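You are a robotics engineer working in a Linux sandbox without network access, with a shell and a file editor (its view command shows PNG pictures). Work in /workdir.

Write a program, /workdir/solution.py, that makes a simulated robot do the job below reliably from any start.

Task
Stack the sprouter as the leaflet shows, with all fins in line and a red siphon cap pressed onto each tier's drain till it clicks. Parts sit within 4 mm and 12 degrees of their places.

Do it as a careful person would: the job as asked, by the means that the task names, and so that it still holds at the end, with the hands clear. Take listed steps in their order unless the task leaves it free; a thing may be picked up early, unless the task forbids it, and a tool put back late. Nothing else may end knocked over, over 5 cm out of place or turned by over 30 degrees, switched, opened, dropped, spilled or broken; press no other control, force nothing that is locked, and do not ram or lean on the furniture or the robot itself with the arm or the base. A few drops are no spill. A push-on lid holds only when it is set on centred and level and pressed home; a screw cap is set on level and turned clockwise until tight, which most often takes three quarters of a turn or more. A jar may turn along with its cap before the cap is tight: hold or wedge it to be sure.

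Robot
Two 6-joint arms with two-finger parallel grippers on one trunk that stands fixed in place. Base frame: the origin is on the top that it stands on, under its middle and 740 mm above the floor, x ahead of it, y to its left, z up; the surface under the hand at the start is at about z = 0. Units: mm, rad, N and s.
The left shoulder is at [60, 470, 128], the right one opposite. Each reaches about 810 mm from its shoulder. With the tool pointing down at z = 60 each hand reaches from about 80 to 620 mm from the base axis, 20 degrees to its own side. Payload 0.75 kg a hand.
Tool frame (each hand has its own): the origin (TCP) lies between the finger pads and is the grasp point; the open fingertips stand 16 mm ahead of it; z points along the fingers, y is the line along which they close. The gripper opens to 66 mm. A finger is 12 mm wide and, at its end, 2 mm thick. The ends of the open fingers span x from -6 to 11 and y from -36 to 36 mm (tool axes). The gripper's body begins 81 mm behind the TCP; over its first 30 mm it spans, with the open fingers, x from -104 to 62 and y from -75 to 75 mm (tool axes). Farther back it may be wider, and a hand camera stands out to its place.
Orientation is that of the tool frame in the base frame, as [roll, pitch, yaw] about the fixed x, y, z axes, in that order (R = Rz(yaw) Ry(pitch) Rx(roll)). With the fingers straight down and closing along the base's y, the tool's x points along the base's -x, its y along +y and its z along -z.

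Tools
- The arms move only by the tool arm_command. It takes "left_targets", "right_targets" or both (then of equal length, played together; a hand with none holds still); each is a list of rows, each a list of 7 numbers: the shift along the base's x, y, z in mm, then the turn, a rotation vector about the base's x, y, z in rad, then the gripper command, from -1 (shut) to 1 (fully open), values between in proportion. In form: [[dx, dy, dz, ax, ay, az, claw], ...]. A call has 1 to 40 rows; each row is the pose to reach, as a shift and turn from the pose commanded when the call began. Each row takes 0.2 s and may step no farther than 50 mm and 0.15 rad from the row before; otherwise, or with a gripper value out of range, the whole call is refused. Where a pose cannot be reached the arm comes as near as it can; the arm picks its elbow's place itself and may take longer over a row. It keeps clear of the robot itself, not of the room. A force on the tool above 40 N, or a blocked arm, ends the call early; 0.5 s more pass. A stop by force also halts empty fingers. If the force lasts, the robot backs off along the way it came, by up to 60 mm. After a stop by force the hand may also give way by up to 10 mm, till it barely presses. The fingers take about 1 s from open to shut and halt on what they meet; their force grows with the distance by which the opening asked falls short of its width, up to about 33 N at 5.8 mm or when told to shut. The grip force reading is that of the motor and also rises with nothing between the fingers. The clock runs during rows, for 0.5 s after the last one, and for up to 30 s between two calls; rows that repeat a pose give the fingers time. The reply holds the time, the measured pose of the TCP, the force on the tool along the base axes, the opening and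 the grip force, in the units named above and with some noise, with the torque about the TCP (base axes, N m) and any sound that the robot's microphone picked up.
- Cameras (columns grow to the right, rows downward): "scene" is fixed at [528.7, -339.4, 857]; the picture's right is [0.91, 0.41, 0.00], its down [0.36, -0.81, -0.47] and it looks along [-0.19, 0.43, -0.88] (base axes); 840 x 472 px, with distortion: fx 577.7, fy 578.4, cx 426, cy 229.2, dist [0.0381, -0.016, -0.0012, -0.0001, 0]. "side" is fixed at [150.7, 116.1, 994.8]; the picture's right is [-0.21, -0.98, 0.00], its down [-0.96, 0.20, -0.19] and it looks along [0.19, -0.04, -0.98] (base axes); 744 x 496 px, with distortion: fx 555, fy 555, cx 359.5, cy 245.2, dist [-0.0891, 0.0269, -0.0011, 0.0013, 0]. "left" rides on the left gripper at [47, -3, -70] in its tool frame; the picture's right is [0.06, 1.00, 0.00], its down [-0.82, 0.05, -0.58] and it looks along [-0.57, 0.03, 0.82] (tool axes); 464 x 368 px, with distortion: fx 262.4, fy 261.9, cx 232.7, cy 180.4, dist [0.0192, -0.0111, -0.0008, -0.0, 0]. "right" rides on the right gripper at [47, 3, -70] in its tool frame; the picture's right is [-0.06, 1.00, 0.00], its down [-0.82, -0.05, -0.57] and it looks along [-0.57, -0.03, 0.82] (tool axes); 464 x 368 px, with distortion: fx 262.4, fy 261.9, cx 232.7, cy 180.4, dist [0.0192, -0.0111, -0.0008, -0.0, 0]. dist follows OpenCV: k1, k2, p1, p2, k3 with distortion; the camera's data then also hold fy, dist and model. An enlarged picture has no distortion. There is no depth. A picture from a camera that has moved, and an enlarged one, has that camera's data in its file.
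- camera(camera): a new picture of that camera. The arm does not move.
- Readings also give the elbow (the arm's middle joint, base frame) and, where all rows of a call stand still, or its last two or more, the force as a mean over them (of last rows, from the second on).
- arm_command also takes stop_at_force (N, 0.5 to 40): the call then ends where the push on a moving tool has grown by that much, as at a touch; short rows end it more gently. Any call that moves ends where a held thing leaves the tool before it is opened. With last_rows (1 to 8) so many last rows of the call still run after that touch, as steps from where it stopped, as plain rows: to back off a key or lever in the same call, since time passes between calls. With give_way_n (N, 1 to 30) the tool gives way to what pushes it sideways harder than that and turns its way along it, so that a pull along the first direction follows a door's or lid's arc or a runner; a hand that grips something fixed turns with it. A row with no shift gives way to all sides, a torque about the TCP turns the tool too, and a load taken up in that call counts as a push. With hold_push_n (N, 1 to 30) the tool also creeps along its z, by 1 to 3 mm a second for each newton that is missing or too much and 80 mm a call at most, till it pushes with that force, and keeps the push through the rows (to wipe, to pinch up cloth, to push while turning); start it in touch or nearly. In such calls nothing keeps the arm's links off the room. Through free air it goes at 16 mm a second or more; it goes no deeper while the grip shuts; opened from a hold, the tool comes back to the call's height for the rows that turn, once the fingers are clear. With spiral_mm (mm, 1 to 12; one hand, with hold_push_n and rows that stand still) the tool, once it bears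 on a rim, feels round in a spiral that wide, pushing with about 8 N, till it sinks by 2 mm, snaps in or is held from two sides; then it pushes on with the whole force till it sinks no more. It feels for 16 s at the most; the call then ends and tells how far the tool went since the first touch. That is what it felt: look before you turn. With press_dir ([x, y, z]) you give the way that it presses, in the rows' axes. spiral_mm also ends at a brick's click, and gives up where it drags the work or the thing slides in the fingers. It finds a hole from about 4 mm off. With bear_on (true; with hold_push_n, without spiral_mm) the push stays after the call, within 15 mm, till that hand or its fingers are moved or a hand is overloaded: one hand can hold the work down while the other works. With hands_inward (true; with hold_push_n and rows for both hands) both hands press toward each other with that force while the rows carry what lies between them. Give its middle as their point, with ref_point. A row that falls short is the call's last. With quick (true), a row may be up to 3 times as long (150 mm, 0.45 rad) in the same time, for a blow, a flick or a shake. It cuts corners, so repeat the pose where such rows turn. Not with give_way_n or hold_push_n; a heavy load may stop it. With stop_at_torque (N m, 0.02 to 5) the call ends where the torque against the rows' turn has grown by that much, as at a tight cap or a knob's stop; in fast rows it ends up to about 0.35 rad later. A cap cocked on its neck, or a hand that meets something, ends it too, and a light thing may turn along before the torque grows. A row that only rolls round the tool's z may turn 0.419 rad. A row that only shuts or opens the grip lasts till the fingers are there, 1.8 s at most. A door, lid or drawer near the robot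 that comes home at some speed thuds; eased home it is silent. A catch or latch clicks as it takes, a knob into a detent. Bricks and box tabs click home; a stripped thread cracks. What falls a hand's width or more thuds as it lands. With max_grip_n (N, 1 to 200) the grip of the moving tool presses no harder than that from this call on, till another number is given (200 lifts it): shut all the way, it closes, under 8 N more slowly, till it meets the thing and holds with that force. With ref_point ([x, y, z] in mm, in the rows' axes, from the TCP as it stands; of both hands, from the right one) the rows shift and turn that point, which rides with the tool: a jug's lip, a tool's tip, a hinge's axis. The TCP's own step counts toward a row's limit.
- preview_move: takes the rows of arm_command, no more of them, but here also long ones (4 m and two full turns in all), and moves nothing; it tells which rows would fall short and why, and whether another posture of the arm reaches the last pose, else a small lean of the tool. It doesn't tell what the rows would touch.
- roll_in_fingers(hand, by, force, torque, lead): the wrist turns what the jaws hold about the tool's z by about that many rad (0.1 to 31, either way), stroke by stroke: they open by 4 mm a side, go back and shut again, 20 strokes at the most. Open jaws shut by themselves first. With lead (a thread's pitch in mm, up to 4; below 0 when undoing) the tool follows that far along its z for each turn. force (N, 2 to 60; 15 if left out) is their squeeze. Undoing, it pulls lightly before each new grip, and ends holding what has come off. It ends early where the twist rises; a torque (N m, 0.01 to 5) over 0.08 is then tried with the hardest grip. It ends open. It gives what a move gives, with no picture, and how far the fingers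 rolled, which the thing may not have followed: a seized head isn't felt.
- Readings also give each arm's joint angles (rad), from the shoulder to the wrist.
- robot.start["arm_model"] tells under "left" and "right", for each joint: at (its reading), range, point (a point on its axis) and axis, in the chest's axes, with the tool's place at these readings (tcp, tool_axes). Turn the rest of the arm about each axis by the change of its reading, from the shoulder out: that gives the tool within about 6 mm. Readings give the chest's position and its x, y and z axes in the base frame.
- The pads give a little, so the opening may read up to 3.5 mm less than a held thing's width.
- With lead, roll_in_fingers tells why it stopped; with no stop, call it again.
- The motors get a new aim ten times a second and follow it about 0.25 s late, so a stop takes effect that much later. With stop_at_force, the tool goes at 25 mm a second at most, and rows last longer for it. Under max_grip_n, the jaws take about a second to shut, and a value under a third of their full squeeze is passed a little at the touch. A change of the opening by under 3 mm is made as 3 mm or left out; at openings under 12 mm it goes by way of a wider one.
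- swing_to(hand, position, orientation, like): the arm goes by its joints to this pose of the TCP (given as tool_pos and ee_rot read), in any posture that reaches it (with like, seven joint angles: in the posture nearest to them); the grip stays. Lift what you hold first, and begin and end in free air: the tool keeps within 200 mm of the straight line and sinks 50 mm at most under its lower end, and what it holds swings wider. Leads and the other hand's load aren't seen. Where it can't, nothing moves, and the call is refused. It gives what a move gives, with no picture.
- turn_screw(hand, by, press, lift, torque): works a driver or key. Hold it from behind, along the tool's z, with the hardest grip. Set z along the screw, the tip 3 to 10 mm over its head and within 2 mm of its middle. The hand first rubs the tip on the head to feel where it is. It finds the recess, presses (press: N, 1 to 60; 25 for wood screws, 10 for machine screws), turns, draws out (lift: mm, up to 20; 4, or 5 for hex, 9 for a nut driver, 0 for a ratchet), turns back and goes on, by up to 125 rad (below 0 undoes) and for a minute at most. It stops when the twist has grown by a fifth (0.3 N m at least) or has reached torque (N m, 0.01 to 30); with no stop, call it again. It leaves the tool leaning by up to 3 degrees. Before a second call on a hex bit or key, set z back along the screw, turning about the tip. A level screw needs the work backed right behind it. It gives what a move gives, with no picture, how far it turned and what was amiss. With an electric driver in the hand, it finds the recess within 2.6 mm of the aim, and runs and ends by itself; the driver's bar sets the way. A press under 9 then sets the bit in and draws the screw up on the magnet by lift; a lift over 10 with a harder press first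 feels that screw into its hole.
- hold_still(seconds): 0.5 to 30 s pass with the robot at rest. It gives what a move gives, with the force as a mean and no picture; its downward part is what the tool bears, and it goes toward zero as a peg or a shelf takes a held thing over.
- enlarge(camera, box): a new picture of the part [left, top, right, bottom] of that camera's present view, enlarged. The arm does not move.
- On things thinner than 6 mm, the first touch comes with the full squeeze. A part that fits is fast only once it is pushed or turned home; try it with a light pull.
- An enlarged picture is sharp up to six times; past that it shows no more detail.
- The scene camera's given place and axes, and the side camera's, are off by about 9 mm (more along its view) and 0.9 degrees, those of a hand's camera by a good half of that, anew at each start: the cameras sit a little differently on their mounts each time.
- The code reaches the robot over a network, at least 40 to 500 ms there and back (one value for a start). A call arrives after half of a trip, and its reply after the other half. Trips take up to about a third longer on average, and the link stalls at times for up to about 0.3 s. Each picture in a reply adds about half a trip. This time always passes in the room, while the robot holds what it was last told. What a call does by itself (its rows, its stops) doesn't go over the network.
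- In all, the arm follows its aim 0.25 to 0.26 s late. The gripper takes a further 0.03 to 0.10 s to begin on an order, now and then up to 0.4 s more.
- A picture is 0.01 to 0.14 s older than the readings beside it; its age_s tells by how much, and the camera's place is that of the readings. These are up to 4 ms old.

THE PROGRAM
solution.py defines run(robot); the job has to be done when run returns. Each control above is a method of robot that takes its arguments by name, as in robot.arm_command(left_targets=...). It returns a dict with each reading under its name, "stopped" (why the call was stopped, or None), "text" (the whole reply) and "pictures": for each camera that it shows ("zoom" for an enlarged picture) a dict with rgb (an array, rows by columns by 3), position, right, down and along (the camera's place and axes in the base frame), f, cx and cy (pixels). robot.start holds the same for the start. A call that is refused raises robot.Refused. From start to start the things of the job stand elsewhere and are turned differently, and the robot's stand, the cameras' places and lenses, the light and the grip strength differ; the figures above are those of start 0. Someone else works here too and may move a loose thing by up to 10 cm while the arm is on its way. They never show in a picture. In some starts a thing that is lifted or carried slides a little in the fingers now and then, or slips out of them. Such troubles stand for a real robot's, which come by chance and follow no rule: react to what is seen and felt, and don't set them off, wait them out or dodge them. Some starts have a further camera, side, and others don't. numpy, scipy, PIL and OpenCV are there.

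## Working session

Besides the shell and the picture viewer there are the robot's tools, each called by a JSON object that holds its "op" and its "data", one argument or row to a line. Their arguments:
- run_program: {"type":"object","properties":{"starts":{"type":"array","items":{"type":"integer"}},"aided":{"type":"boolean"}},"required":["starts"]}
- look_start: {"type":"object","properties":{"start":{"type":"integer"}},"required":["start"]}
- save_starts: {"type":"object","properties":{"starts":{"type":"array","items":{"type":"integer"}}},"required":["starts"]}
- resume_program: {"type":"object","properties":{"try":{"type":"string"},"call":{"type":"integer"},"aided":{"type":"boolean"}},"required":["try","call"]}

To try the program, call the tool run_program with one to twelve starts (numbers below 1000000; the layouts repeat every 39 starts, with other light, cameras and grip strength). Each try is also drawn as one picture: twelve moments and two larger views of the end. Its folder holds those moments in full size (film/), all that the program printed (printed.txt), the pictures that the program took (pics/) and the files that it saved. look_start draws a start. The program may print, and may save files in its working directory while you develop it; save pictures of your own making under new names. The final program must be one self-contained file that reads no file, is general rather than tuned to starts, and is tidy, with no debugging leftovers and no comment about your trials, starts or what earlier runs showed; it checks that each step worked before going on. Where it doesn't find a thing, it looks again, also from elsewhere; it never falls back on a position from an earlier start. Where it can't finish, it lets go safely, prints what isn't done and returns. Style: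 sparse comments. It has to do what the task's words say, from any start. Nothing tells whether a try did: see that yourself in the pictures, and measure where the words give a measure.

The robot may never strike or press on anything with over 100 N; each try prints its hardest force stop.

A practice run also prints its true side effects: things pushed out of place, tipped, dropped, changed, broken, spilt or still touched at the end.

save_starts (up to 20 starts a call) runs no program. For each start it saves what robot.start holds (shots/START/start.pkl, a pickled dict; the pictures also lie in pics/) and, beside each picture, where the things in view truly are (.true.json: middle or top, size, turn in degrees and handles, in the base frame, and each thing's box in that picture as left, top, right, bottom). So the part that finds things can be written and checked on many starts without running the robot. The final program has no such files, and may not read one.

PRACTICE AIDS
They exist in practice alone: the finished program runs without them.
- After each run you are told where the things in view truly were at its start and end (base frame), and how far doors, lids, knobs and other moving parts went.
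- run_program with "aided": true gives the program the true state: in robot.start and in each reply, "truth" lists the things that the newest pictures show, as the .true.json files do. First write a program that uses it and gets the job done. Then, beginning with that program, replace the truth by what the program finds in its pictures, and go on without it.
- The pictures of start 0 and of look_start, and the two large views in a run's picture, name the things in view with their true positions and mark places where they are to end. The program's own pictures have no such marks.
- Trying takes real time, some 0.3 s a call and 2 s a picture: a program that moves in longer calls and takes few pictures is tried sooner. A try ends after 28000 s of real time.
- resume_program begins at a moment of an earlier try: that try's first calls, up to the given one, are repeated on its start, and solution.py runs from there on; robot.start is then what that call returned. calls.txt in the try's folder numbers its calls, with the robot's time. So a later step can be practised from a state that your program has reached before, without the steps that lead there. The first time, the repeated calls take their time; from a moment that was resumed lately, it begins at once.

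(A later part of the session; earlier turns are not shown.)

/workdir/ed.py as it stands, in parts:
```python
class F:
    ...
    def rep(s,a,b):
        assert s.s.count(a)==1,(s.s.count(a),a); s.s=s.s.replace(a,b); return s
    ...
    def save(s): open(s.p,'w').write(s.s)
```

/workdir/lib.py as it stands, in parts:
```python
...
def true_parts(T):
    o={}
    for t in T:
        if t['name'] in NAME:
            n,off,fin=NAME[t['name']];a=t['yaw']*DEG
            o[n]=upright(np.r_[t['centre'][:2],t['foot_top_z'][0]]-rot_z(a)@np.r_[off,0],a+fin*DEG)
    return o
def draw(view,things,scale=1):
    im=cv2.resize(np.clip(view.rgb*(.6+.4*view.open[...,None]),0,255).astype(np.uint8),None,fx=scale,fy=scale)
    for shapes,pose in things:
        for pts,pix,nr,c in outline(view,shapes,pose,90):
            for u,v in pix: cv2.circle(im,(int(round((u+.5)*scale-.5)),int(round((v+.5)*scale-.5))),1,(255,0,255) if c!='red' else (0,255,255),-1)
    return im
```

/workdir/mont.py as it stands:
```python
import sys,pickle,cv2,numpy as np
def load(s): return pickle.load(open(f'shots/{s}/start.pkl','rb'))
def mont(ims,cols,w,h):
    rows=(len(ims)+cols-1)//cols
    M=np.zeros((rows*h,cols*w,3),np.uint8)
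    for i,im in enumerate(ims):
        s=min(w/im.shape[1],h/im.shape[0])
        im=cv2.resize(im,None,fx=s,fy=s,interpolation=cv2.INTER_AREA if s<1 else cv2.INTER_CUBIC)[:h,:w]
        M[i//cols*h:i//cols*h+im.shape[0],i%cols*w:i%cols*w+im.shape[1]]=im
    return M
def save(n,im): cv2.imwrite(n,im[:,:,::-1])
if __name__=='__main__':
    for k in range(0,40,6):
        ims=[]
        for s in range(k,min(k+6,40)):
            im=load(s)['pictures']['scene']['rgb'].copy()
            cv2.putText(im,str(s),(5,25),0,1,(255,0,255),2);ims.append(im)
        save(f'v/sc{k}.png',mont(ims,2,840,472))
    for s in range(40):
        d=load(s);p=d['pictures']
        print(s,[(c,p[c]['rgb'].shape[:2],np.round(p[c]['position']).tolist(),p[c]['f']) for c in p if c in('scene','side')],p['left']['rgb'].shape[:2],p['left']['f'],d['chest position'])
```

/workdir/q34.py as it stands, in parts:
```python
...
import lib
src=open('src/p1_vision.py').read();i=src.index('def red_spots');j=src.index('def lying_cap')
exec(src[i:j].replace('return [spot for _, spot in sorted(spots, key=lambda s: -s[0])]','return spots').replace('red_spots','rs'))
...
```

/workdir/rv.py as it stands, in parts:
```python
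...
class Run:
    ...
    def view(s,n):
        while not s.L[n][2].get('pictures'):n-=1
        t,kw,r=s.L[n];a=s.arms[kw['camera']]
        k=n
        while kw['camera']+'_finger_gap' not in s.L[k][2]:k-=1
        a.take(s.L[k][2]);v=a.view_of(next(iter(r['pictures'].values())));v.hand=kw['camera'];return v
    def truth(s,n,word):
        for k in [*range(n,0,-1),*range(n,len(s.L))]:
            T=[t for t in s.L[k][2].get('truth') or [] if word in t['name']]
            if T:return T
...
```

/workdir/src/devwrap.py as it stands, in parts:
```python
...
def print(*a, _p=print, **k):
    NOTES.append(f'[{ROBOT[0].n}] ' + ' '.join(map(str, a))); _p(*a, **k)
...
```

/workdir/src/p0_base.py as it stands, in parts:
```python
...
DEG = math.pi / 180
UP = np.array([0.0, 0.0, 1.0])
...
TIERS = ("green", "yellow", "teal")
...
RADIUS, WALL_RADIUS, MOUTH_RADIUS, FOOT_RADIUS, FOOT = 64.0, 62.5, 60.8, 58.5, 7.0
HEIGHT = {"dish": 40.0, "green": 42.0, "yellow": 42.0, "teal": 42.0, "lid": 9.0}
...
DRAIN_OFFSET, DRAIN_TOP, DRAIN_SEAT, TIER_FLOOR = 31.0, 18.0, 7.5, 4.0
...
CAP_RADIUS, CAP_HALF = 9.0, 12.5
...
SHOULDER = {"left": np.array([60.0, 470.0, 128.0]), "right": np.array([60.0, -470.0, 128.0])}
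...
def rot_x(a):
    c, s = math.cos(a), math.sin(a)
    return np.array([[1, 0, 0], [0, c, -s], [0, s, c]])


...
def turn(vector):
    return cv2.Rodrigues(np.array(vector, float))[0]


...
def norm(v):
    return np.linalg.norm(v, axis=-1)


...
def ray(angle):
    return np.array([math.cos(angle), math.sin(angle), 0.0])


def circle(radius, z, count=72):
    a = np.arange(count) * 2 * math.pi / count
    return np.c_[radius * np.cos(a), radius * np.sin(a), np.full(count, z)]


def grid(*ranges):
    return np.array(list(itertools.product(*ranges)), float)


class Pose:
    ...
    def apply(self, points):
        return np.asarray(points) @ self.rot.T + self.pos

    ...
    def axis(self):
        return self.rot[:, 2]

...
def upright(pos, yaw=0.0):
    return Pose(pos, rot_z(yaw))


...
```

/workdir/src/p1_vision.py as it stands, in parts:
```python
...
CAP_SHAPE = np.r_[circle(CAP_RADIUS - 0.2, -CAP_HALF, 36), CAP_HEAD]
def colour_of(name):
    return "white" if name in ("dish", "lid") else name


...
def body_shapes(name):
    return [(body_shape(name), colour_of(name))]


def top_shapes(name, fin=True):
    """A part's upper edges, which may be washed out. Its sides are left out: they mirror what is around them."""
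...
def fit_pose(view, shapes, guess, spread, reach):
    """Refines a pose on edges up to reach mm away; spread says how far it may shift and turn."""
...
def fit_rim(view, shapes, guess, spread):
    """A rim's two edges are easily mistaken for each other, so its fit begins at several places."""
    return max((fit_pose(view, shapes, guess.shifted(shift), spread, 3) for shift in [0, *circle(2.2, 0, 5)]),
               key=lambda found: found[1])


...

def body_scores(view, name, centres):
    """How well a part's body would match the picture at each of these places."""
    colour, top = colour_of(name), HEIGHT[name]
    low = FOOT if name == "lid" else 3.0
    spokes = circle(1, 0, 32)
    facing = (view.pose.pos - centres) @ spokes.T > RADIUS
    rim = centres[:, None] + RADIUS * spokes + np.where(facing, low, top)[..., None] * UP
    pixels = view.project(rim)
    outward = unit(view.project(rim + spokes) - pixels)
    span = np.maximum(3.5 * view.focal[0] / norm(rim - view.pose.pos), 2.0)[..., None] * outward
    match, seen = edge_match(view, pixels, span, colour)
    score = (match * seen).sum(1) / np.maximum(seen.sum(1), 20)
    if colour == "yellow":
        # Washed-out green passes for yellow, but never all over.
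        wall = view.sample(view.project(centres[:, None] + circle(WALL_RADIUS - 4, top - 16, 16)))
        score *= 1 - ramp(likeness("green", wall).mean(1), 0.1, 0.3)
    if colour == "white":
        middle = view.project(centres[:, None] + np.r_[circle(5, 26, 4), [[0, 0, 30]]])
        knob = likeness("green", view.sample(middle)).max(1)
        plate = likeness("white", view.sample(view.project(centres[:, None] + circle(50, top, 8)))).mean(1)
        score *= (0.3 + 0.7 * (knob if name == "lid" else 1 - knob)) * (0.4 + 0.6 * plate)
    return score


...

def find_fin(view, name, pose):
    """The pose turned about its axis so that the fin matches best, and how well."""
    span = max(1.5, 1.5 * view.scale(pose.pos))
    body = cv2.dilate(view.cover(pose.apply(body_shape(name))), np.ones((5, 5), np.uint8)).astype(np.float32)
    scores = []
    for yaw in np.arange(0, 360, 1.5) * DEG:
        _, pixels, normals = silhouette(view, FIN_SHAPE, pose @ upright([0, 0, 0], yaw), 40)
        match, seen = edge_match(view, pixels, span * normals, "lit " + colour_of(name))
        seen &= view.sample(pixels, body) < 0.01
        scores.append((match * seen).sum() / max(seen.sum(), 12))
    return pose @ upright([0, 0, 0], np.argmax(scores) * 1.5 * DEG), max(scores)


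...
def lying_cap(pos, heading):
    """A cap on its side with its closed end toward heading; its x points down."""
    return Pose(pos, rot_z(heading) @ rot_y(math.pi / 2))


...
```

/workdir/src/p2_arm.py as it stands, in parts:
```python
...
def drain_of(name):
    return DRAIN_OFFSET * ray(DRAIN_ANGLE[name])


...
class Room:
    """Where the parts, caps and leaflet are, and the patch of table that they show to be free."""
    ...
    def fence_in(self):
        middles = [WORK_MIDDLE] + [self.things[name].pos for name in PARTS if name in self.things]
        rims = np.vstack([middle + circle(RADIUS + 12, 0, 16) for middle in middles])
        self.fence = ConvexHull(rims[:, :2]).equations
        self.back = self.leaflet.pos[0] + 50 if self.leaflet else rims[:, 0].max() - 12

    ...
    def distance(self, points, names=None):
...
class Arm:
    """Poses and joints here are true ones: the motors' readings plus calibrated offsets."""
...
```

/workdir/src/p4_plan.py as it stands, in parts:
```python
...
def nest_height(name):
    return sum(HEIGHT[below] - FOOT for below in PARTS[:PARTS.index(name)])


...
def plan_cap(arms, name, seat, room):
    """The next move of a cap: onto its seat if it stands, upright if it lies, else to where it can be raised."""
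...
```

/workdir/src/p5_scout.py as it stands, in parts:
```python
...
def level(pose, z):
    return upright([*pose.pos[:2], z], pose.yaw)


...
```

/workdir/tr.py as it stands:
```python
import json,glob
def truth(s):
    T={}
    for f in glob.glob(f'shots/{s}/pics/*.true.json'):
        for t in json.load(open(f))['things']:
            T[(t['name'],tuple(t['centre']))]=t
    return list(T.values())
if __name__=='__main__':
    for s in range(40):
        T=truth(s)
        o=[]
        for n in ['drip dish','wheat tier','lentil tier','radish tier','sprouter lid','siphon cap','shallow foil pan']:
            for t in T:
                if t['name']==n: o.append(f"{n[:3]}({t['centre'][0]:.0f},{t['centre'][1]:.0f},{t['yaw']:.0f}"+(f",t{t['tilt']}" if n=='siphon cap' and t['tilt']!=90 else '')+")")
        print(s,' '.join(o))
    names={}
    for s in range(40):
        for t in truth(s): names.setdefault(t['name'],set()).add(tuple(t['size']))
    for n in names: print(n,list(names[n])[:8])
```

View /workdir/v/a.png

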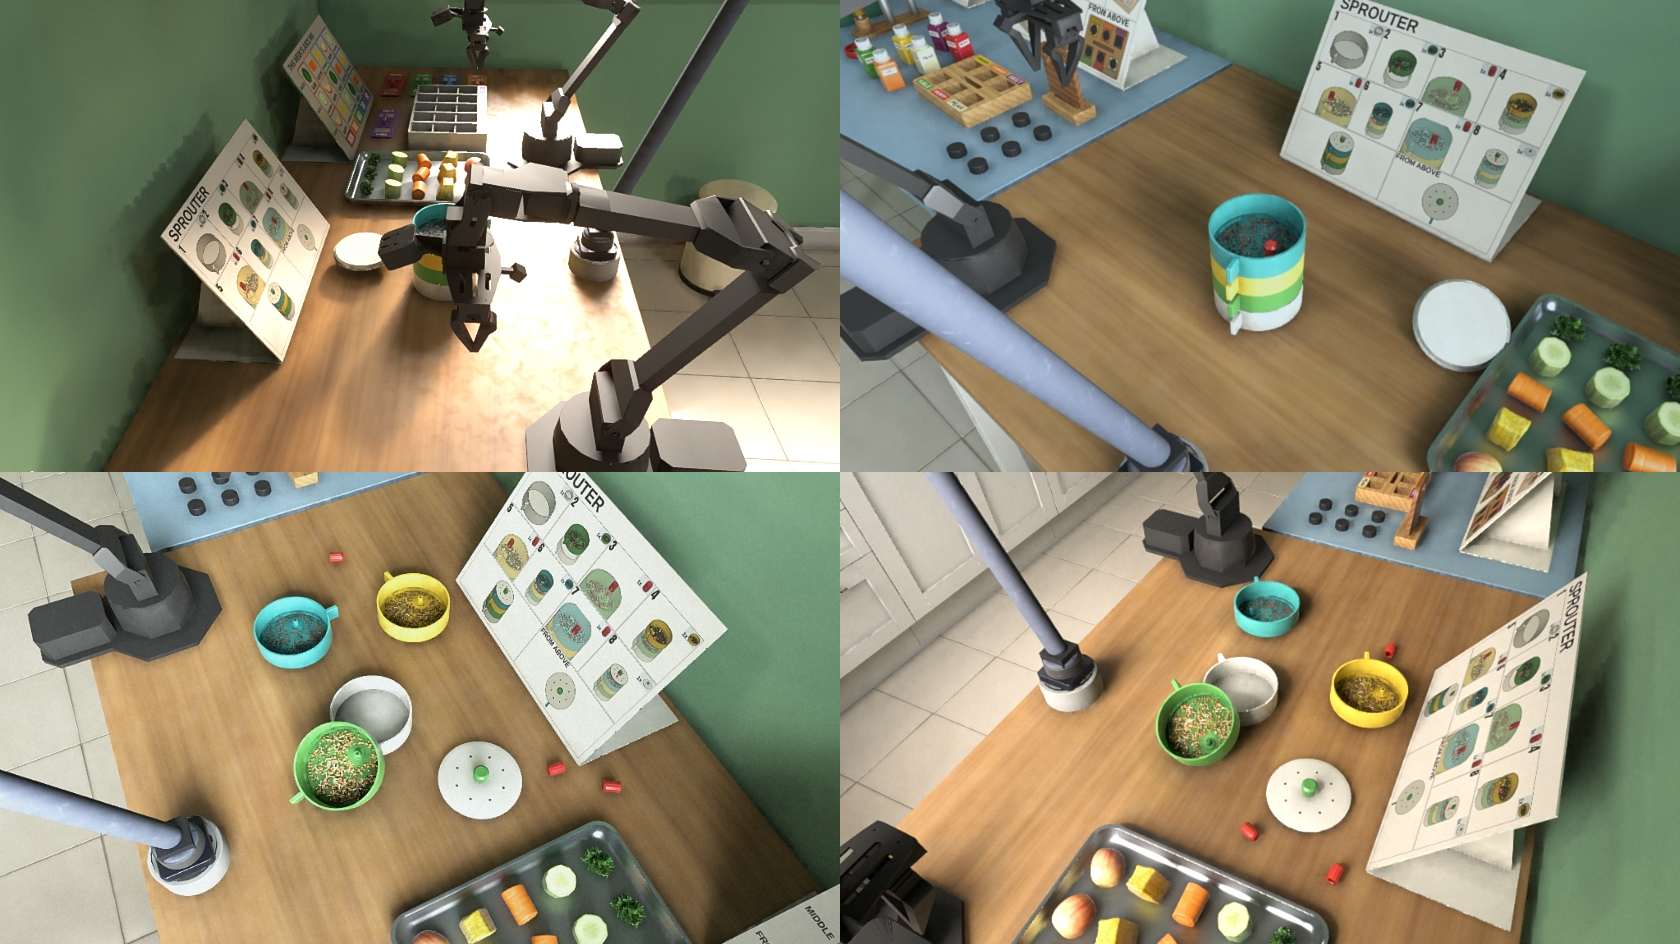

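```bash
cd /workdir; cp -r src src_bak_ctx7; cat runs/026_start124/printed.txt | cut -c1-200 | uniq -c | head -50; grep -n "inspect cap\|cap spot" runs/026_start124/notes.txt | cut -c1-160 | head -40
```

```text
      1 INJECTED green green 80
      1     [([235.0, 35.0, 40.0], 24)] goal [283. 140.  33.]
      1 Trying again: injected.
      1 Trying again: the green part is not to be seen.
      3 Trying again: the green part was not where it had been.
      1 Trying again: the green part is not to be seen.
      1 Trying again: the green part was not where it had been.
      2 Trying again: the green part is not to be seen.
      1 Trying again: the green part was not where it had been.
      1 Trying again: the green part is not to be seen.
      3 Trying again: the green part was not where it had been.
      1 INJECTED cap 1 table 0
      1     [([132.0, 332.0, 9.0], 90)] goal [275. 275.  12.]
      1 Trying again: injected.
      1 INJECTED cap 1 seat 20
      1     [([321.0, 170.0, 50.0], 0)] goal [314. 151.  53.]
      1 Trying again: injected.
      1 Trying again: there is no way to take the cap.
      1 Trying again: a cap was not where it had been.
      1 Trying again: no cap is to be seen.
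      1 Trying again: a cap was not where it had been.
      1 Trying again: no cap is to be seen.
      1 Trying again: a cap was not where it had been.
      1 Trying again: no cap is to be seen.
      1 Trying again: a cap was not where it had been.
      1 Trying again: no cap is to be seen.
      1 Trying again: a cap was not where it had been.
      1 Trying again: no cap is to be seen.
      1 Trying again: a cap was not where it had been.
      1 Trying again: no cap is to be seen.
      1 Trying again: a cap was not where it had been.
      1 Trying again: no cap is to be seen.
      1 Trying again: a cap was not where it had been.
      1 Trying again: no cap is to be seen.
      1 Stopped, since a step keeps failing. Not done: cap teal, centre teal, stack lid, centre lid
      1 calls 1925
5:[54] cap spot [425.4 390.9   9. ] 9
6:[54] cap spot [ 383. -100.    9.] 9
7:[54] cap spot [430.5 -96.3   9. ] 7
189:[770] inspect cap 1 [426.1 391.    9. ] [-0.2 -1.   0. ] 0.86
199:[811] inspect cap 1 [129.3 329.1   9. ] [0.3 0.9 0. ] 0.86
206:[846] inspect cap 1 [200.  275.9   9. ] [ 0.9  0.5 -0. ] 0.83
214:[882] inspect cap 1 [401.6 374.4  12.5] [-0.  0.  1.] 1.0
224:[919] inspect cap 1 [320.  169.7  50.1] [ 0. -0.  1.] 0.98
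226:[928] inspect cap 3 [429.  -96.9   9. ] [-0.9 -0.4  0. ] 0.76
233:[971] inspect cap 3 [301.8  -2.2   9. ] [-0.9 -0.5 -0. ] 0.89
241:[1016] inspect cap 3 [175.1  23.6  14.3] [ 0. -0.  1.] 0.97
271:[1152] inspect cap 2 [382.2 -99.9   9. ] [-0.9 -0.4  0. ] 0.82
278:[1195] inspect cap 2 [301.5 -26.3   9. ] [-0.9 -0.5  0. ] 0.85
286:[1247] inspect cap 2 [377.   73.9  12.5] [-0.  0.  1.] 0.98
332:[1471] cap spot [ 251.1 -240.     9. ] 1
335:[1480] inspect cap 4 [ 252.  -237.7    9. ] [ 1.  -0.3  0. ] 0.2
336:[1485] inspect cap 4 [ 247.2 -236.2    9. ] [-1.   0.2 -0. ] 0.26
339:[1537] cap spot [ 251.5 -239.2    9. ] 1
343:[1550] inspect cap 5 [ 245.5 -238.1    9. ] [1.  0.2 0. ] 0.17
346:[1602] cap spot [ 251.8 -239.8    9. ] 1
350:[1615] inspect cap 6 [ 245.1 -238.2    9. ] [1.  0.3 0. ] 0.16
353:[1667] cap spot [ 251.3 -239.7    9. ] 1
356:[1676] inspect cap 7 [ 244.2 -238.6    9. ] [ 1.   0.3 -0. ] 0.12
357:[1681] inspect cap 7 [ 247.1 -238.3    9. ] [ 1.  0. -0.] 0.18
360:[1733] cap spot [ 251.7 -239.8    9. ] 1
363:[1742] inspect cap 8 [ 250.8 -238.     9. ] [-1.   0.1  0. ] 0.16
364:[1747] inspect cap 8 [ 247.1 -236.2    9. ] [-1.   0.3 -0. ] 0.23
367:[1799] cap spot [ 251.7 -239.5    9. ] 1
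370:[1808] inspect cap 9 [ 244.6 -236.8    9. ] [ 0.9  0.5 -0. ] 0.12
371:[1813] inspect cap 9 [ 246.9 -238.2    9. ] [ 1.  0. -0.] 0.17
374:[1865] cap spot [ 251.5 -238.5    9. ] 1
377:[1874] inspect cap 10 [ 254. -237.    9.] [ 0.6 -0.8  0. ] 0.18
378:[1879] inspect cap 10 [ 247.3 -236.2    9. ] [-1.   0.3 -0. ] 0.23
```

```bash
cd /workdir && cat runs/026_start123/printed.txt | cut -c1-200 | uniq -c | head -40; cat lib.py; cat src/devwrap.py
```

```text
      1 INJECTED cap 2 table 0
      1     [([326.0, 201.0, 9.0], 89)] goal [250. 225.  12.]
      1 Trying again: injected.
      1 Trying again: there is no way to take the cap.
      1 INJECTED cap 1 seat 0
      1     [([338.0, 122.0, 54.0], 0), ([326.0, 201.0, 9.0], 89)] goal [337. 125.  53.]
      1 Trying again: injected.
      1 INJECTED teal teal 115
      1     [([230.0, 260.0, 21.0], 0)] goal [303. 126. 103.]
      1 Trying again: injected.
      1 Trying again: there is no way to take the cap.
      1 INJECTED lid lid 80
      1     [] goal [305. 125. 138.]
      1 Trying again: injected.
      1 The sprouter is stacked and all three caps are on.
      1 calls 828
import glob,pickle,time,json,sys
for _f in sorted(glob.glob('/workdir/src/p[0-9]*.py')): exec(compile(open(_f).read(),_f,'exec'))
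def note(*a): pass
def mark(*a,**k): pass
def flat(p): return None if p is None else np.r_[p.pos, p.yaw / DEG, p.tilt / DEG]
from mont import load,mont,save
from tr import truth
np.set_printoptions(precision=2,suppress=True,linewidth=170)
NAME={'drip dish':('dish',(0,-11),-90),'wheat tier':('green',(0,-11),-90),'lentil tier':('yellow',(-6.5,0),150),'radish tier':('teal',(6.5,0),30),'sprouter lid':('lid',(0,0),0)}
def true_parts(T):
    o={}
    for t in T:
        if t['name'] in NAME:
            n,off,fin=NAME[t['name']];a=t['yaw']*DEG
            o[n]=upright(np.r_[t['centre'][:2],t['foot_top_z'][0]]-rot_z(a)@np.r_[off,0],a+fin*DEG)
    return o
def draw(view,things,scale=1):
    im=cv2.resize(np.clip(view.rgb*(.6+.4*view.open[...,None]),0,255).astype(np.uint8),None,fx=scale,fy=scale)
    for shapes,pose in things:
        for pts,pix,nr,c in outline(view,shapes,pose,90):
            for u,v in pix: cv2.circle(im,(int(round((u+.5)*scale-.5)),int(round((v+.5)*scale-.5))),1,(255,0,255) if c!='red' else (0,255,255),-1)
    return im


# ---- development only
import pickle, time, traceback
np.set_printoptions(precision=2, suppress=True, linewidth=170)
LOG = []
class Logged:
    def __init__(self, robot):
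        self._r = robot; self.start = robot.start; self.Refused = robot.Refused; self.truth = robot.start.get('truth')
        LOG.append(('start', {}, robot.start)); self.n = 0
    def __getattr__(self, name):
        def call(**kw):
            r = getattr(self._r, name)(**kw); self.n += 1
            LOG.append((name, kw, r))
            if r.get('truth') is not None: self.truth = r['truth']
            return r
        return call
def mark(tag, **kw): LOG.append(('mark', dict(kw, tag=tag), {}))
def flat(p): return None if p is None else np.r_[p.pos, p.yaw / DEG, p.tilt / DEG]
def show_truth(robot, *words):
    robot.camera(camera='scene')
    for t in robot.truth or []:
        if any(w in t['name'] for w in words): print('   T', t['name'], t['centre'], 'yaw', t.get('yaw'), 'tilt', t.get('tilt'), t.get('foot_top_z'))
def err(arm, goal): return np.r_[arm.pose.pos - goal.pos, turn_vector(arm.pose.rot @ goal.rot.T) / DEG]
NOTES = []; ROBOT = [None]
def note(*a):
    NOTES.append(f'[{ROBOT[0].n}] ' + ' '.join(str(np.round(x, 1) if isinstance(x, np.ndarray) else round(float(x), 2) if isinstance(x, (float, np.floating)) else x) for x in a))
def print(*a, _p=print, **k):
    NOTES.append(f'[{ROBOT[0].n}] ' + ' '.join(map(str, a))); _p(*a, **k)
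def spy(job, arm, name):
    if job.robot.truth is None: return
    v = arm.look()
    if name not in PARTS and job.load: arm.zoom(v, arm.pose.apply([3, 0, 12]), 25)
    job.robot.camera(camera='scene')
    held = job.load and job.load.grasp.tool.inverse()
    mark('spy', name=name, tool=(arm.pose.pos, arm.pose.rot), held=held and (held.pos, held.rot), hand=arm.hand, gap=arm.gap, offsets=arm.offsets, mount=(arm.mount.pos, arm.mount.rot), given=(arm.given_mount.pos, arm.given_mount.rot))
    word = {'green': 'wheat', 'yellow': 'lentil', 'teal': 'radish', 'lid': 'lid'}.get(name, 'cap'); where = (arm.pose @ held).pos if held else job.things[name].pos
    T = [t for t in job.robot.truth if word in t['name']]
    if T:
        t = min(T, key=lambda t: norm(np.array(t['centre']) - where)); note('   spy', name, where, 'true', t['centre'], t['yaw'], 'tilt', t['tilt'], t['foot_top_z'], 'gap', arm.gap)
_run = run
def run(robot):
    r = ROBOT[0] = Logged(robot)
    try: _run(r)
    except Exception: traceback.print_exc(file=__import__('sys').stdout)
    finally:
        print('calls', r.n); pickle.dump(LOG, open('log.pkl', 'wb')); open('notes.txt', 'w').write('\n'.join(NOTES) + '\n')
_view_of = Arm.view_of
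def view_of(self, picture):
    v = _view_of(self, picture); picture['view'] = (v.pose.pos, v.pose.rot, self.gap, v.tool.pos, v.tool.rot); return v
Arm.view_of = view_of
```

```bash
cd /workdir && cat t3.py | head -40
```

```text
from lib import *
class Rb: pass
LY={2:150,4:150,11:150,13:150,18:150,30:150,15:50,17:50,21:50}
def leaflet_dist(c,r,s):
    x,y,z=c.T;face=z*.5-(x-572)*.866
    return (np.maximum(np.maximum(face,np.abs(y-LY.get(s,100))-210),z-265)-r).min()
def one(s,rng=None):
    T=truth(s);rb=Rb();rb.start=load(s);room=Room();room.things.update(true_parts(T));room.leaflet=upright([572,LY.get(s,100),0]);room.fence_in();rng=np.random.default_rng(s)
    pan=[t for t in T if 'foil pan' in t['name']];pany=LY.get(s,100)-302
    for i,t in enumerate(t for t in T if t['name']=='siphon cap'): room.things[f'cap{i}']=lying_cap(t['centre'],rng.uniform(0,6.3)) if t['tilt']>45 else upright(t['centre'])
    arms=[Arm(rb,h,room) for h in SHOULDER];out=[];t0=time.time();worst=[999,999]
    def do(name,m):
        for a in arms:a.reluctance=1.*(a is not m.arm)
        for p in(m.start,m.goal):
            c,r=m.arm.body(m.arm.reach(p@m.grasp.tool),m.grasp.gap);worst[0]=min(worst[0],leaflet_dist(c,r,s))
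            worst[1]=min(worst[1],(np.maximum(np.maximum(c[:,1]-pany,np.abs(c[:,0]-382)-172),c[:,2]-45)-r).min())
        out.append(f"{name[0]}{m.arm.hand[0].upper()}{round(180-(m.start@m.grasp.tool).tilt/DEG)}:{m.cost:.0f}");room.things[name]=m.goal
    below='dish'
    for name in (*TIERS,'lid'):
        goal=room.things[below].shifted((HEIGHT[below]-FOOT)*UP);goals=spun(goal,YAWS[::3]) if name=='lid' else [goal]
        for k in range(3):
            m=plan_part(arms,name,goals,room)
            if m is None:out.append('FAIL '+name);room.things[name]=goal;break
            do(name,m)
            if m.goal.pos[2]>20:break
        below=name
        if name=='lid':break
        seat=goal@Pose(drain_of(name)+(DRAIN_SEAT+CAP_HALF)*UP)
        cap=min((n for n in room.things if n not in PARTS and room.things[n].pos[2]<20),key=lambda n:-room.things[n].pos[1])
        for k in range(4):
            m=plan_cap(arms,cap,seat,room)
            if m is None:out.append('FAIL cap');room.things[cap]=seat;break
            do(cap,m)
            if m.goal.pos[2]>20:break
        out.append('|')
    return f"{s} {' '.join(out)} leaf {worst[0]:.0f} pan {worst[1]:.0f} {time.time()-t0:.0f}s"
if __name__=='__main__':
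    import multiprocessing as mp
    with mp.Pool(2) as p:
        for o in p.imap(one,eval(sys.argv[1])):print(o,flush=True)
```

```bash
cd /workdir && cat > t14.py <<'E'
# can a fallen cap be picked: in a tier, or next to the stack
from lib import *
class Rb: pass
def one(k):
    rng=np.random.default_rng(k);s=k%39;T=truth(s);rb=Rb();rb.start=load(s);room=Room();room.things.update(true_parts(T));room.leaflet=upright([572,100,0]);room.fence_in()
    top=TIERS[k%3]
    for n in TIERS[:k%3+1]: room.things[n]=level(room.things['dish'],nest_height(n))
    arms=[Arm(rb,h,room) for h in SHOULDER];tier=room.things[top];seat=tier@Pose(drain_of(top)+(DRAIN_SEAT+CAP_HALF)*UP)
    kind=['lie','stand','down','side'][(k//3)%4]
    while True:
        if kind=='side': p=lying_cap(tier.pos*[1,1,0]+rng.uniform(73,110)*ray(rng.uniform(0,6.3))+9*UP,rng.uniform(0,6.3))
        else:
            xy=tier.pos+np.r_[rng.uniform(-55,55,2),0]
            p=lying_cap(xy+13*UP,rng.uniform(0,6.3)) if kind=='lie' else Pose(xy+17*UP,np.eye(3) if kind=='stand' else rot_x(math.pi))
        if room.distance(p.apply(CAP_SHAPE)+.6*UP).min()>0:break
    room.things['c']=p
    m=plan_cap(arms,'c',seat,room)
    return kind,round(norm((p.pos-tier.pos)[:2])),m is not None
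if __name__=='__main__':
    import multiprocessing as mp
    t0=time.time()
    with mp.Pool(2) as P: O=P.map(one,range(int(sys.argv[1])))
    for kind in ['lie','stand','down','side']:
        o=[x for x in O if x[0]==kind];print(kind,sum(x[2] for x in o),len(o),'fail r',sorted(x[1] for x in o if not x[2]))
    print(time.time()-t0)
E
python3 t14.py 144
```

```text
lie 25 36 fail r [28, 37, 38, 38, 39, 42, 43, 46, 46, 47, 48]
stand 27 36 fail r [44, 45, 46, 48, 49, 49, 49, 50, 50]
down 0 36 fail r [11, 13, 14, 18, 18, 19, 23, 24, 25, 25, 26, 29, 30, 31, 32, 32, 32, 37, 37, 38, 38, 39, 41, 42, 43, 43, 45, 46, 47, 47, 48, 48, 49, 50, 51, 51]
side 33 36 fail r [81, 82, 100]
68.02650570869446
```

```bash
cd /workdir && for d in runs/01[6-9]* runs/02[0-5]*; do grep -h "Trying again" $d/printed.txt | sed "s/^/$(basename $d) /"; done | grep -v "^016" | awk '{s=$1; $1=""; print $0}' | sed 's/cap [0-9]*/cap/; s/green\|yellow\|teal/TIER/' | sort | uniq -c | sort -rn; grep -l "has slipped" runs/*/printed.txt; ls -d runs/01[8-9]* runs/02[0-5]* | wc -l
```

```text
     28  Trying again: a capwas not where it had been.
     14  Trying again: the right arm finds no clear way.
     14  Trying again: the TIER has moved.
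      8  Trying again: the drain is not to be seen.
      6  Trying again: the cap has moved.
      3  Trying again: something is in the way of the left hand.
      2  Trying again: the lid does not sit right.
      2  Trying again: the left arm cannot go straight there.
      2  Trying again: the capmissed the drain.
      2  Trying again: the cap is not in the fingers.
      2  Trying again: something is in the way of the right hand.
      2  Trying again: a move was refused: row 1 steps farther than a row can; nothing moved.
      1  Trying again: the lid part has been moved.
      1  Trying again: the lid has moved.
      1  Trying again: the left arm stopped: stopped in row 6 (left hand): the held thing left the tool; the commanded pose is now the measured one.
      1  Trying again: the left arm stopped: stopped in row 4 (left hand): the force on the tool passed its limit at 40 N (the readings are from after the stop); the commanded pose is now the measured one.
63
```

```bash
cd /workdir && grep -l "held thing left" runs/*/printed.txt runs/*/notes.txt; grep -c "left the tool" runs/0{1[6-9],2[0-5]}*/calls.txt | grep -v ":0"; grep -l "drain is not to be seen\|missed the drain\|does not sit right\|is not in the fingers" runs/02[0-5]*/printed.txt | while read f; do echo $f; grep "Trying" $f | uniq -c | cut -c1-110; done
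```

```text
runs/016_start0/printed.txt
runs/025_start122/printed.txt
runs/016_start0/notes.txt
runs/025_start122/notes.txt
runs/020_start17/printed.txt
      1 Trying again: the cap 2 has moved.
      2 Trying again: a move was refused: row 1 steps farther than a row can; nothing moved.
      1 Trying again: a cap was not where it had been.
      4 Trying again: the drain is not to be seen.
      1 Trying again: something is in the way of the left hand.
      4 Trying again: the drain is not to be seen.
runs/022_start63/printed.txt
      1 Trying again: the cap 2 is not in the fingers.
runs/024_start100/printed.txt
      1 Trying again: the cap missed the drain.
runs/024_start102/printed.txt
      1 Trying again: the cap 1 is not in the fingers.
runs/025_start121/printed.txt
      1 Trying again: the cap 2 has moved.
      1 Trying again: the lid does not sit right.
```

```bash
cd /workdir && sed -n 8,30p runs/026_start125/notes.txt | cut -c1-150; cat runs/026_start126/printed.txt | cut -c1-150 | uniq -c; python3 - <<'E'
from rv import *
R=Run('026_start125');print(R.truth(200,'wheat'))
E
```

```text
[56] inspect green [162.6 -90.4  -1.8 132.7   0.5] 0.81 0.95
[60] inspect dish [313.6  98.   -0.7 178.8   0.3] 0.88 0.42
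[60] plan green left 0.18 [ 151.2  -28.9   32.7 -166.9  180. ] [313.8  98.   33.  178.8   0. ]
[66] confirm green [-1.3  6.1 -0. ] 0.58
[66] Trying again: the green has moved.
[75] inspect green [162.7 -90.3  -1.6 132.7   0.4] 0.82 0.93
[79] inspect dish [313.5  98.   -0.6 178.8   0.4] 0.89 0.42
[79] plan green left 0.19 [177.4 -29.7  32.7 -16.9 180. ] [313.7  98.   33.  178.8   0. ]
[86] confirm green [2.5 3.3 0.4] 0.5
[95] gripped green 1.5 [-0.3  0.2  0.1  0.1  0.1 -0. ]
[100] INJECTED green green 80
[101]     [([225.0, 27.0, 39.0], 25)] goal [314.  98.  33.]
[101] Trying again: injected.
[104]    spy green [265.9  36.4  89.7] true [225.0, 27.0, 39.0] -77.0 tilt 25 [-20.0, 99.0] gap 0.0
[110] moved green [240.7  38.8   0.   -3.    0. ]
[113] no rim green [237.5  26.5   2.3  -2.8   6.3] 0.25
[113] sight green [236.3  21.3   0.    0.    0. ] 0.25
[116] no rim green [239.   29.9   8.2  -3.2   7.2] 0.3
[116] sight green [223.9  24.9   0.   -0.    0. ] 0.24
[120] no rim green [234.6  26.6  -2.2  -3.1   5.1] 0.49
[120] sight green [234.8  28.4   0.   -0.    0. ] 0.53
[123] no rim green [223.4  28.7   0.4   0.5  12.3] 0.46
[123] sight green [229.7  28.3   0.   -0.    0. ] 0.43
      1 Trying again: the cap 2 has moved.
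      1 INJECTED cap 2 table 0
      1     [([388.0, 301.0, 9.0], 90)] goal [375. 300.   9.]
      1 Trying again: injected.
      1 INJECTED cap 2 seat 0
      1     [([319.0, 124.0, 54.0], 0)] goal [320. 124.  53.]
      1 Trying again: injected.
      1 INJECTED teal teal 20
      1     [([286.0, 127.0, 129.0], 17)] goal [290. 112. 103.]
      1 Trying again: injected.
      1 Trying again: the teal part was not where it had been.
      1 Trying again: the teal has moved.
      1 Trying again: the teal part was not where it had been.
      2 Trying again: the teal has moved.
      1 INJECTED lid lid 115
      1     [] goal [289. 114. 138.]
      1 Trying again: injected.
     15 Trying again: the lid part is not to be seen.
      1 Stopped, since a step keeps failing. Not done: stack lid, centre lid
      1 calls 2070
[{'name': 'wheat tier', 'centre': [225.0, 27.0, 39.0], 'size': [127.0, 149.0, 42.0], 'yaw': -77.0, 'tilt': 25, 'foot_top_z': [-20.0, 99.0]}]
```

```bash
cd /workdir && python3 - <<'E'
from rv import *
R=Run('026_start125');ims=[]
for n in (66,86):
    v=R.view(n);ims.append(draw(v,[(top_shapes('green'),upright([162.7,-90.3,0],132.7*DEG))],2))
save('v/a.png',mont(ims,2,928,736))
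E
```

```text
(no output)
```

View /workdir/v/a.png

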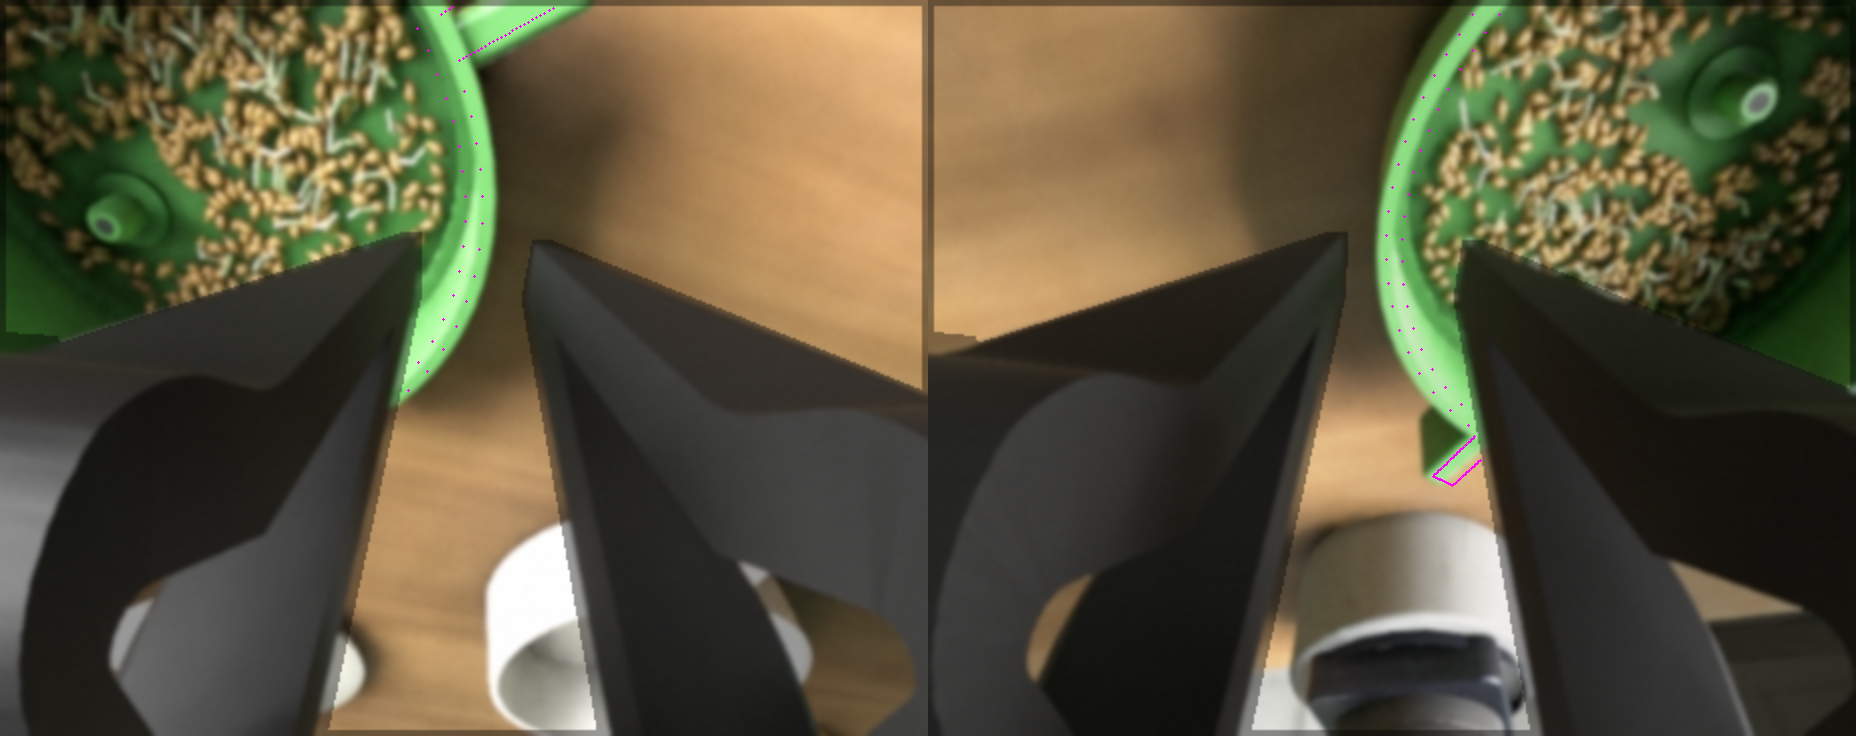

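```bash
cd /workdir && cat ed.py && python3 - <<'E'
from ed import F
F('p1_vision.py').rep('''def body_scores(view, name, centres):
    """How well a part's body would match the picture at each of these places."""
    colour, top = colour_of(name), HEIGHT[name]
    low = FOOT if name == "lid" else 3.0
    spokes = circle(1, 0, 32)
    facing = (view.pose.pos - centres) @ spokes.T > RADIUS
    rim = centres[:, None] + RADIUS * spokes + np.where(facing, low, top)[..., None] * UP
''','''def body_scores(view, name, centres, rot=np.eye(3)):
    """How well a part's body would match the picture at each of these places."""
    colour, top = colour_of(name), HEIGHT[name]
    low = FOOT if name == "lid" else 3.0
    spokes = circle(1, 0, 32) @ rot.T
    facing = (view.pose.pos - centres) @ spokes.T > RADIUS
    rim = centres[:, None] + RADIUS * spokes + np.where(facing, low, top)[..., None] * rot[:, 2]
''').rep('''def find_fin(view, name, pose):''','''def find_leaning(view, name, near, floors):
    """The best pose for a part that has come to lie aslant near a place, and how well it fits."""
    guesses = []
    for floor, tilt, heading in itertools.product(floors, (10 * DEG, 18 * DEG, 26 * DEG), np.arange(12) * 30 * DEG):
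        rot = turn(tilt * ray(heading))
        centres = grid(*(np.arange(m - 48, m + 49, 3.0) for m in near[:2]), [floor + FOOT_RADIUS * math.sin(tilt)])
        scores = body_scores(view, name, centres, rot)
        guesses.append((scores.max(), Pose(centres[scores.argmax()], rot)))
    found = []
    for _, guess in sorted(guesses, key=lambda guess: -guess[0])[:8]:
        pose, body_fit = fit_pose(view, body_shapes(name), guess, [5, 5, 5, 0.1, 0.1, 0], 5)
        pose, rim_fit = fit_rim(view, top_shapes(name, False), pose, [3, 3, 4, 0.06, 0.06, 0])
        found.append((pose, (body_fit + rim_fit) / 2))
    return max(found, key=lambda hit: hit[1])


def find_fin(view, name, pose):''').save()
E
cat > t15.py <<'E'
from rv import *
import re
def one(a):
    run,name,word,k=a
    R=Run(run);out=[]
    ns=[int(l[1:l.index(']')]) for l in R.notes if re.match(r'\[\d+\] (no rim|inspect) '+name,l)]
    ns=[n for n in ns if R.truth(n,word)[0]['tilt']>8][:k]
    for n in ns:
        T=R.truth(n,word)[0];t0=time.time()
        for m in (n-1,n):
            v=R.view(m);p,f=find_leaning(v,name,np.array(T['centre'])+[15,-15,0],{0,nest_height(name)})
            out.append(f"{run[4:]} {m} {R.L[m][0][:3]} {p.pos.round()} ax {p.axis.round(2)} tilt {p.tilt/DEG:.0f} fit {f:.2f} | {T['centre']} {T['tilt']} {time.time()-t0:.1f}s")
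    return out
import multiprocessing as mp
with mp.Pool(2) as P:
    for o in P.imap(one,[('026_start125','green','wheat',4),('026_start127','green','wheat',4),('026_start124','green','wheat',4),('026_start126','teal','radish',5)]): print('\n'.join(o))
E
python3 t15.py
```

```text
class F:
    def __init__(s,p): s.p='/workdir/src/'+p; s.s=open(s.p).read()
    def rep(s,a,b):
        assert s.s.count(a)==1,(s.s.count(a),a); s.s=s.s.replace(a,b); return s
    def span(s,a,b,new):
        assert s.s.count(a)==1,(s.s.count(a),a); i=s.s.index(a); j=s.s.index(b,i+1) if b else len(s.s); s.s=s.s[:i]+new+s.s[j:]; return s
    def save(s): open(s.p,'w').write(s.s)
start125 112 cam [239.  33.  19.] ax [-0.28 -0.31  0.91] tilt 24 fit 0.67 | [225.0, 27.0, 39.0] 25 3.7s
start125 113 enl [240.  33.  22.] ax [-0.3  -0.29  0.91] tilt 25 fit 0.72 | [225.0, 27.0, 39.0] 25 7.3s
start125 115 cam [240.  34.  22.] ax [-0.3 -0.3  0.9] tilt 25 fit 0.76 | [225.0, 27.0, 39.0] 25 2.6s
start125 116 enl [240.  33.  23.] ax [-0.3  -0.3   0.91] tilt 25 fit 0.76 | [225.0, 27.0, 39.0] 25 4.8s
start125 119 cam [239.  34.  24.] ax [-0.29 -0.32  0.9 ] tilt 26 fit 0.80 | [225.0, 27.0, 39.0] 25 3.4s
start125 120 enl [240.  34.  23.] ax [-0.31 -0.29  0.91] tilt 25 fit 0.78 | [225.0, 27.0, 39.0] 25 6.6s
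start125 122 cam [241.  33.  24.] ax [-0.33 -0.28  0.9 ] tilt 26 fit 0.92 | [225.0, 27.0, 39.0] 25 2.9s
start125 123 enl [240.  33.  24.] ax [-0.31 -0.29  0.9 ] tilt 25 fit 0.95 | [225.0, 27.0, 39.0] 25 5.1s
start127 96 cam [260.   2.  20.] ax [-0.07 -0.39  0.92] tilt 24 fit 0.74 | [249.0, 1.0, 44.0] 23 2.6s
start127 97 enl [261.   2.  21.] ax [-0.07 -0.39  0.92] tilt 23 fit 0.71 | [249.0, 1.0, 44.0] 23 4.8s
start127 99 cam [261.   2.  21.] ax [-0.07 -0.39  0.92] tilt 23 fit 0.78 | [249.0, 1.0, 44.0] 23 2.5s
start127 100 enl [260.   2.  21.] ax [-0.07 -0.39  0.92] tilt 24 fit 0.92 | [249.0, 1.0, 44.0] 23 4.7s
start127 103 cam [260.   2.  21.] ax [-0.07 -0.38  0.92] tilt 23 fit 0.84 | [249.0, 1.0, 44.0] 23 4.0s
start127 104 enl [252.  -5.  14.] ax [ 0.17 -0.05  0.98] tilt 10 fit 0.65 | [249.0, 1.0, 44.0] 23 7.5s
start127 108 cam [260.   3.  21.] ax [-0.07 -0.4   0.91] tilt 24 fit 0.79 | [249.0, 1.0, 44.0] 23 3.8s
start127 109 enl [257.   3.  16.] ax [-0.03 -0.39  0.92] tilt 23 fit 0.64 | [249.0, 1.0, 44.0] 23 6.0s
start124 93 cam [250.  45.  22.] ax [-0.17 -0.37  0.91] tilt 24 fit 0.75 | [235.0, 35.0, 40.0] 24 2.7s
start124 94 enl [250.  45.  23.] ax [-0.17 -0.37  0.91] tilt 24 fit 0.81 | [235.0, 35.0, 40.0] 24 4.8s
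start124 96 cam [249.  45.  22.] ax [-0.17 -0.38  0.91] tilt 24 fit 0.77 | [235.0, 35.0, 40.0] 24 2.7s
start124 97 enl [249.  45.  23.] ax [-0.16 -0.38  0.91] tilt 24 fit 0.79 | [235.0, 35.0, 40.0] 24 5.0s
start124 99 cam [250.  45.  23.] ax [-0.17 -0.37  0.91] tilt 24 fit 0.91 | [235.0, 35.0, 40.0] 24 2.5s
start124 100 enl [249.  45.  23.] ax [-0.16 -0.38  0.91] tilt 24 fit 0.96 | [235.0, 35.0, 40.0] 24 4.8s
start124 104 cam [250.  46.  23.] ax [-0.17 -0.38  0.91] tilt 25 fit 0.86 | [235.0, 35.0, 40.0] 24 2.8s
start124 105 enl [250.  46.  23.] ax [-0.17 -0.38  0.91] tilt 24 fit 0.81 | [235.0, 35.0, 40.0] 24 5.5s
start126 578 cam [295. 131. 108.] ax [-0.06 -0.3   0.95] tilt 18 fit 0.63 | [286.0, 127.0, 129.0] 17 3.7s
start126 579 enl [295. 131. 108.] ax [-0.05 -0.29  0.95] tilt 17 fit 0.58 | [286.0, 127.0, 129.0] 17 6.8s
start126 581 cam [294. 131. 108.] ax [-0.06 -0.31  0.95] tilt 18 fit 0.61 | [286.0, 127.0, 129.0] 17 3.7s
start126 582 enl [294. 131. 108.] ax [-0.05 -0.3   0.95] tilt 18 fit 0.75 | [286.0, 127.0, 129.0] 17 6.6s
start126 584 cam [294. 131. 108.] ax [-0.05 -0.29  0.96] tilt 17 fit 0.73 | [286.0, 127.0, 129.0] 17 2.7s
start126 585 enl [294. 131. 109.] ax [-0.05 -0.3   0.95] tilt 17 fit 0.83 | [286.0, 127.0, 129.0] 17 5.4s
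start126 589 cam [295. 131. 108.] ax [-0.05 -0.28  0.96] tilt 17 fit 0.73 | [286.0, 127.0, 129.0] 17 3.2s
start126 590 enl [295. 131. 108.] ax [-0.05 -0.29  0.96] tilt 17 fit 0.80 | [286.0, 127.0, 129.0] 17 5.4s
start126 592 cam [295. 131. 109.] ax [-0.06 -0.3   0.95] tilt 18 fit 0.80 | [286.0, 127.0, 129.0] 17 2.5s
start126 593 enl [295. 131. 109.] ax [-0.06 -0.3   0.95] tilt 18 fit 0.85 | [286.0, 127.0, 129.0] 17 4.8s
```

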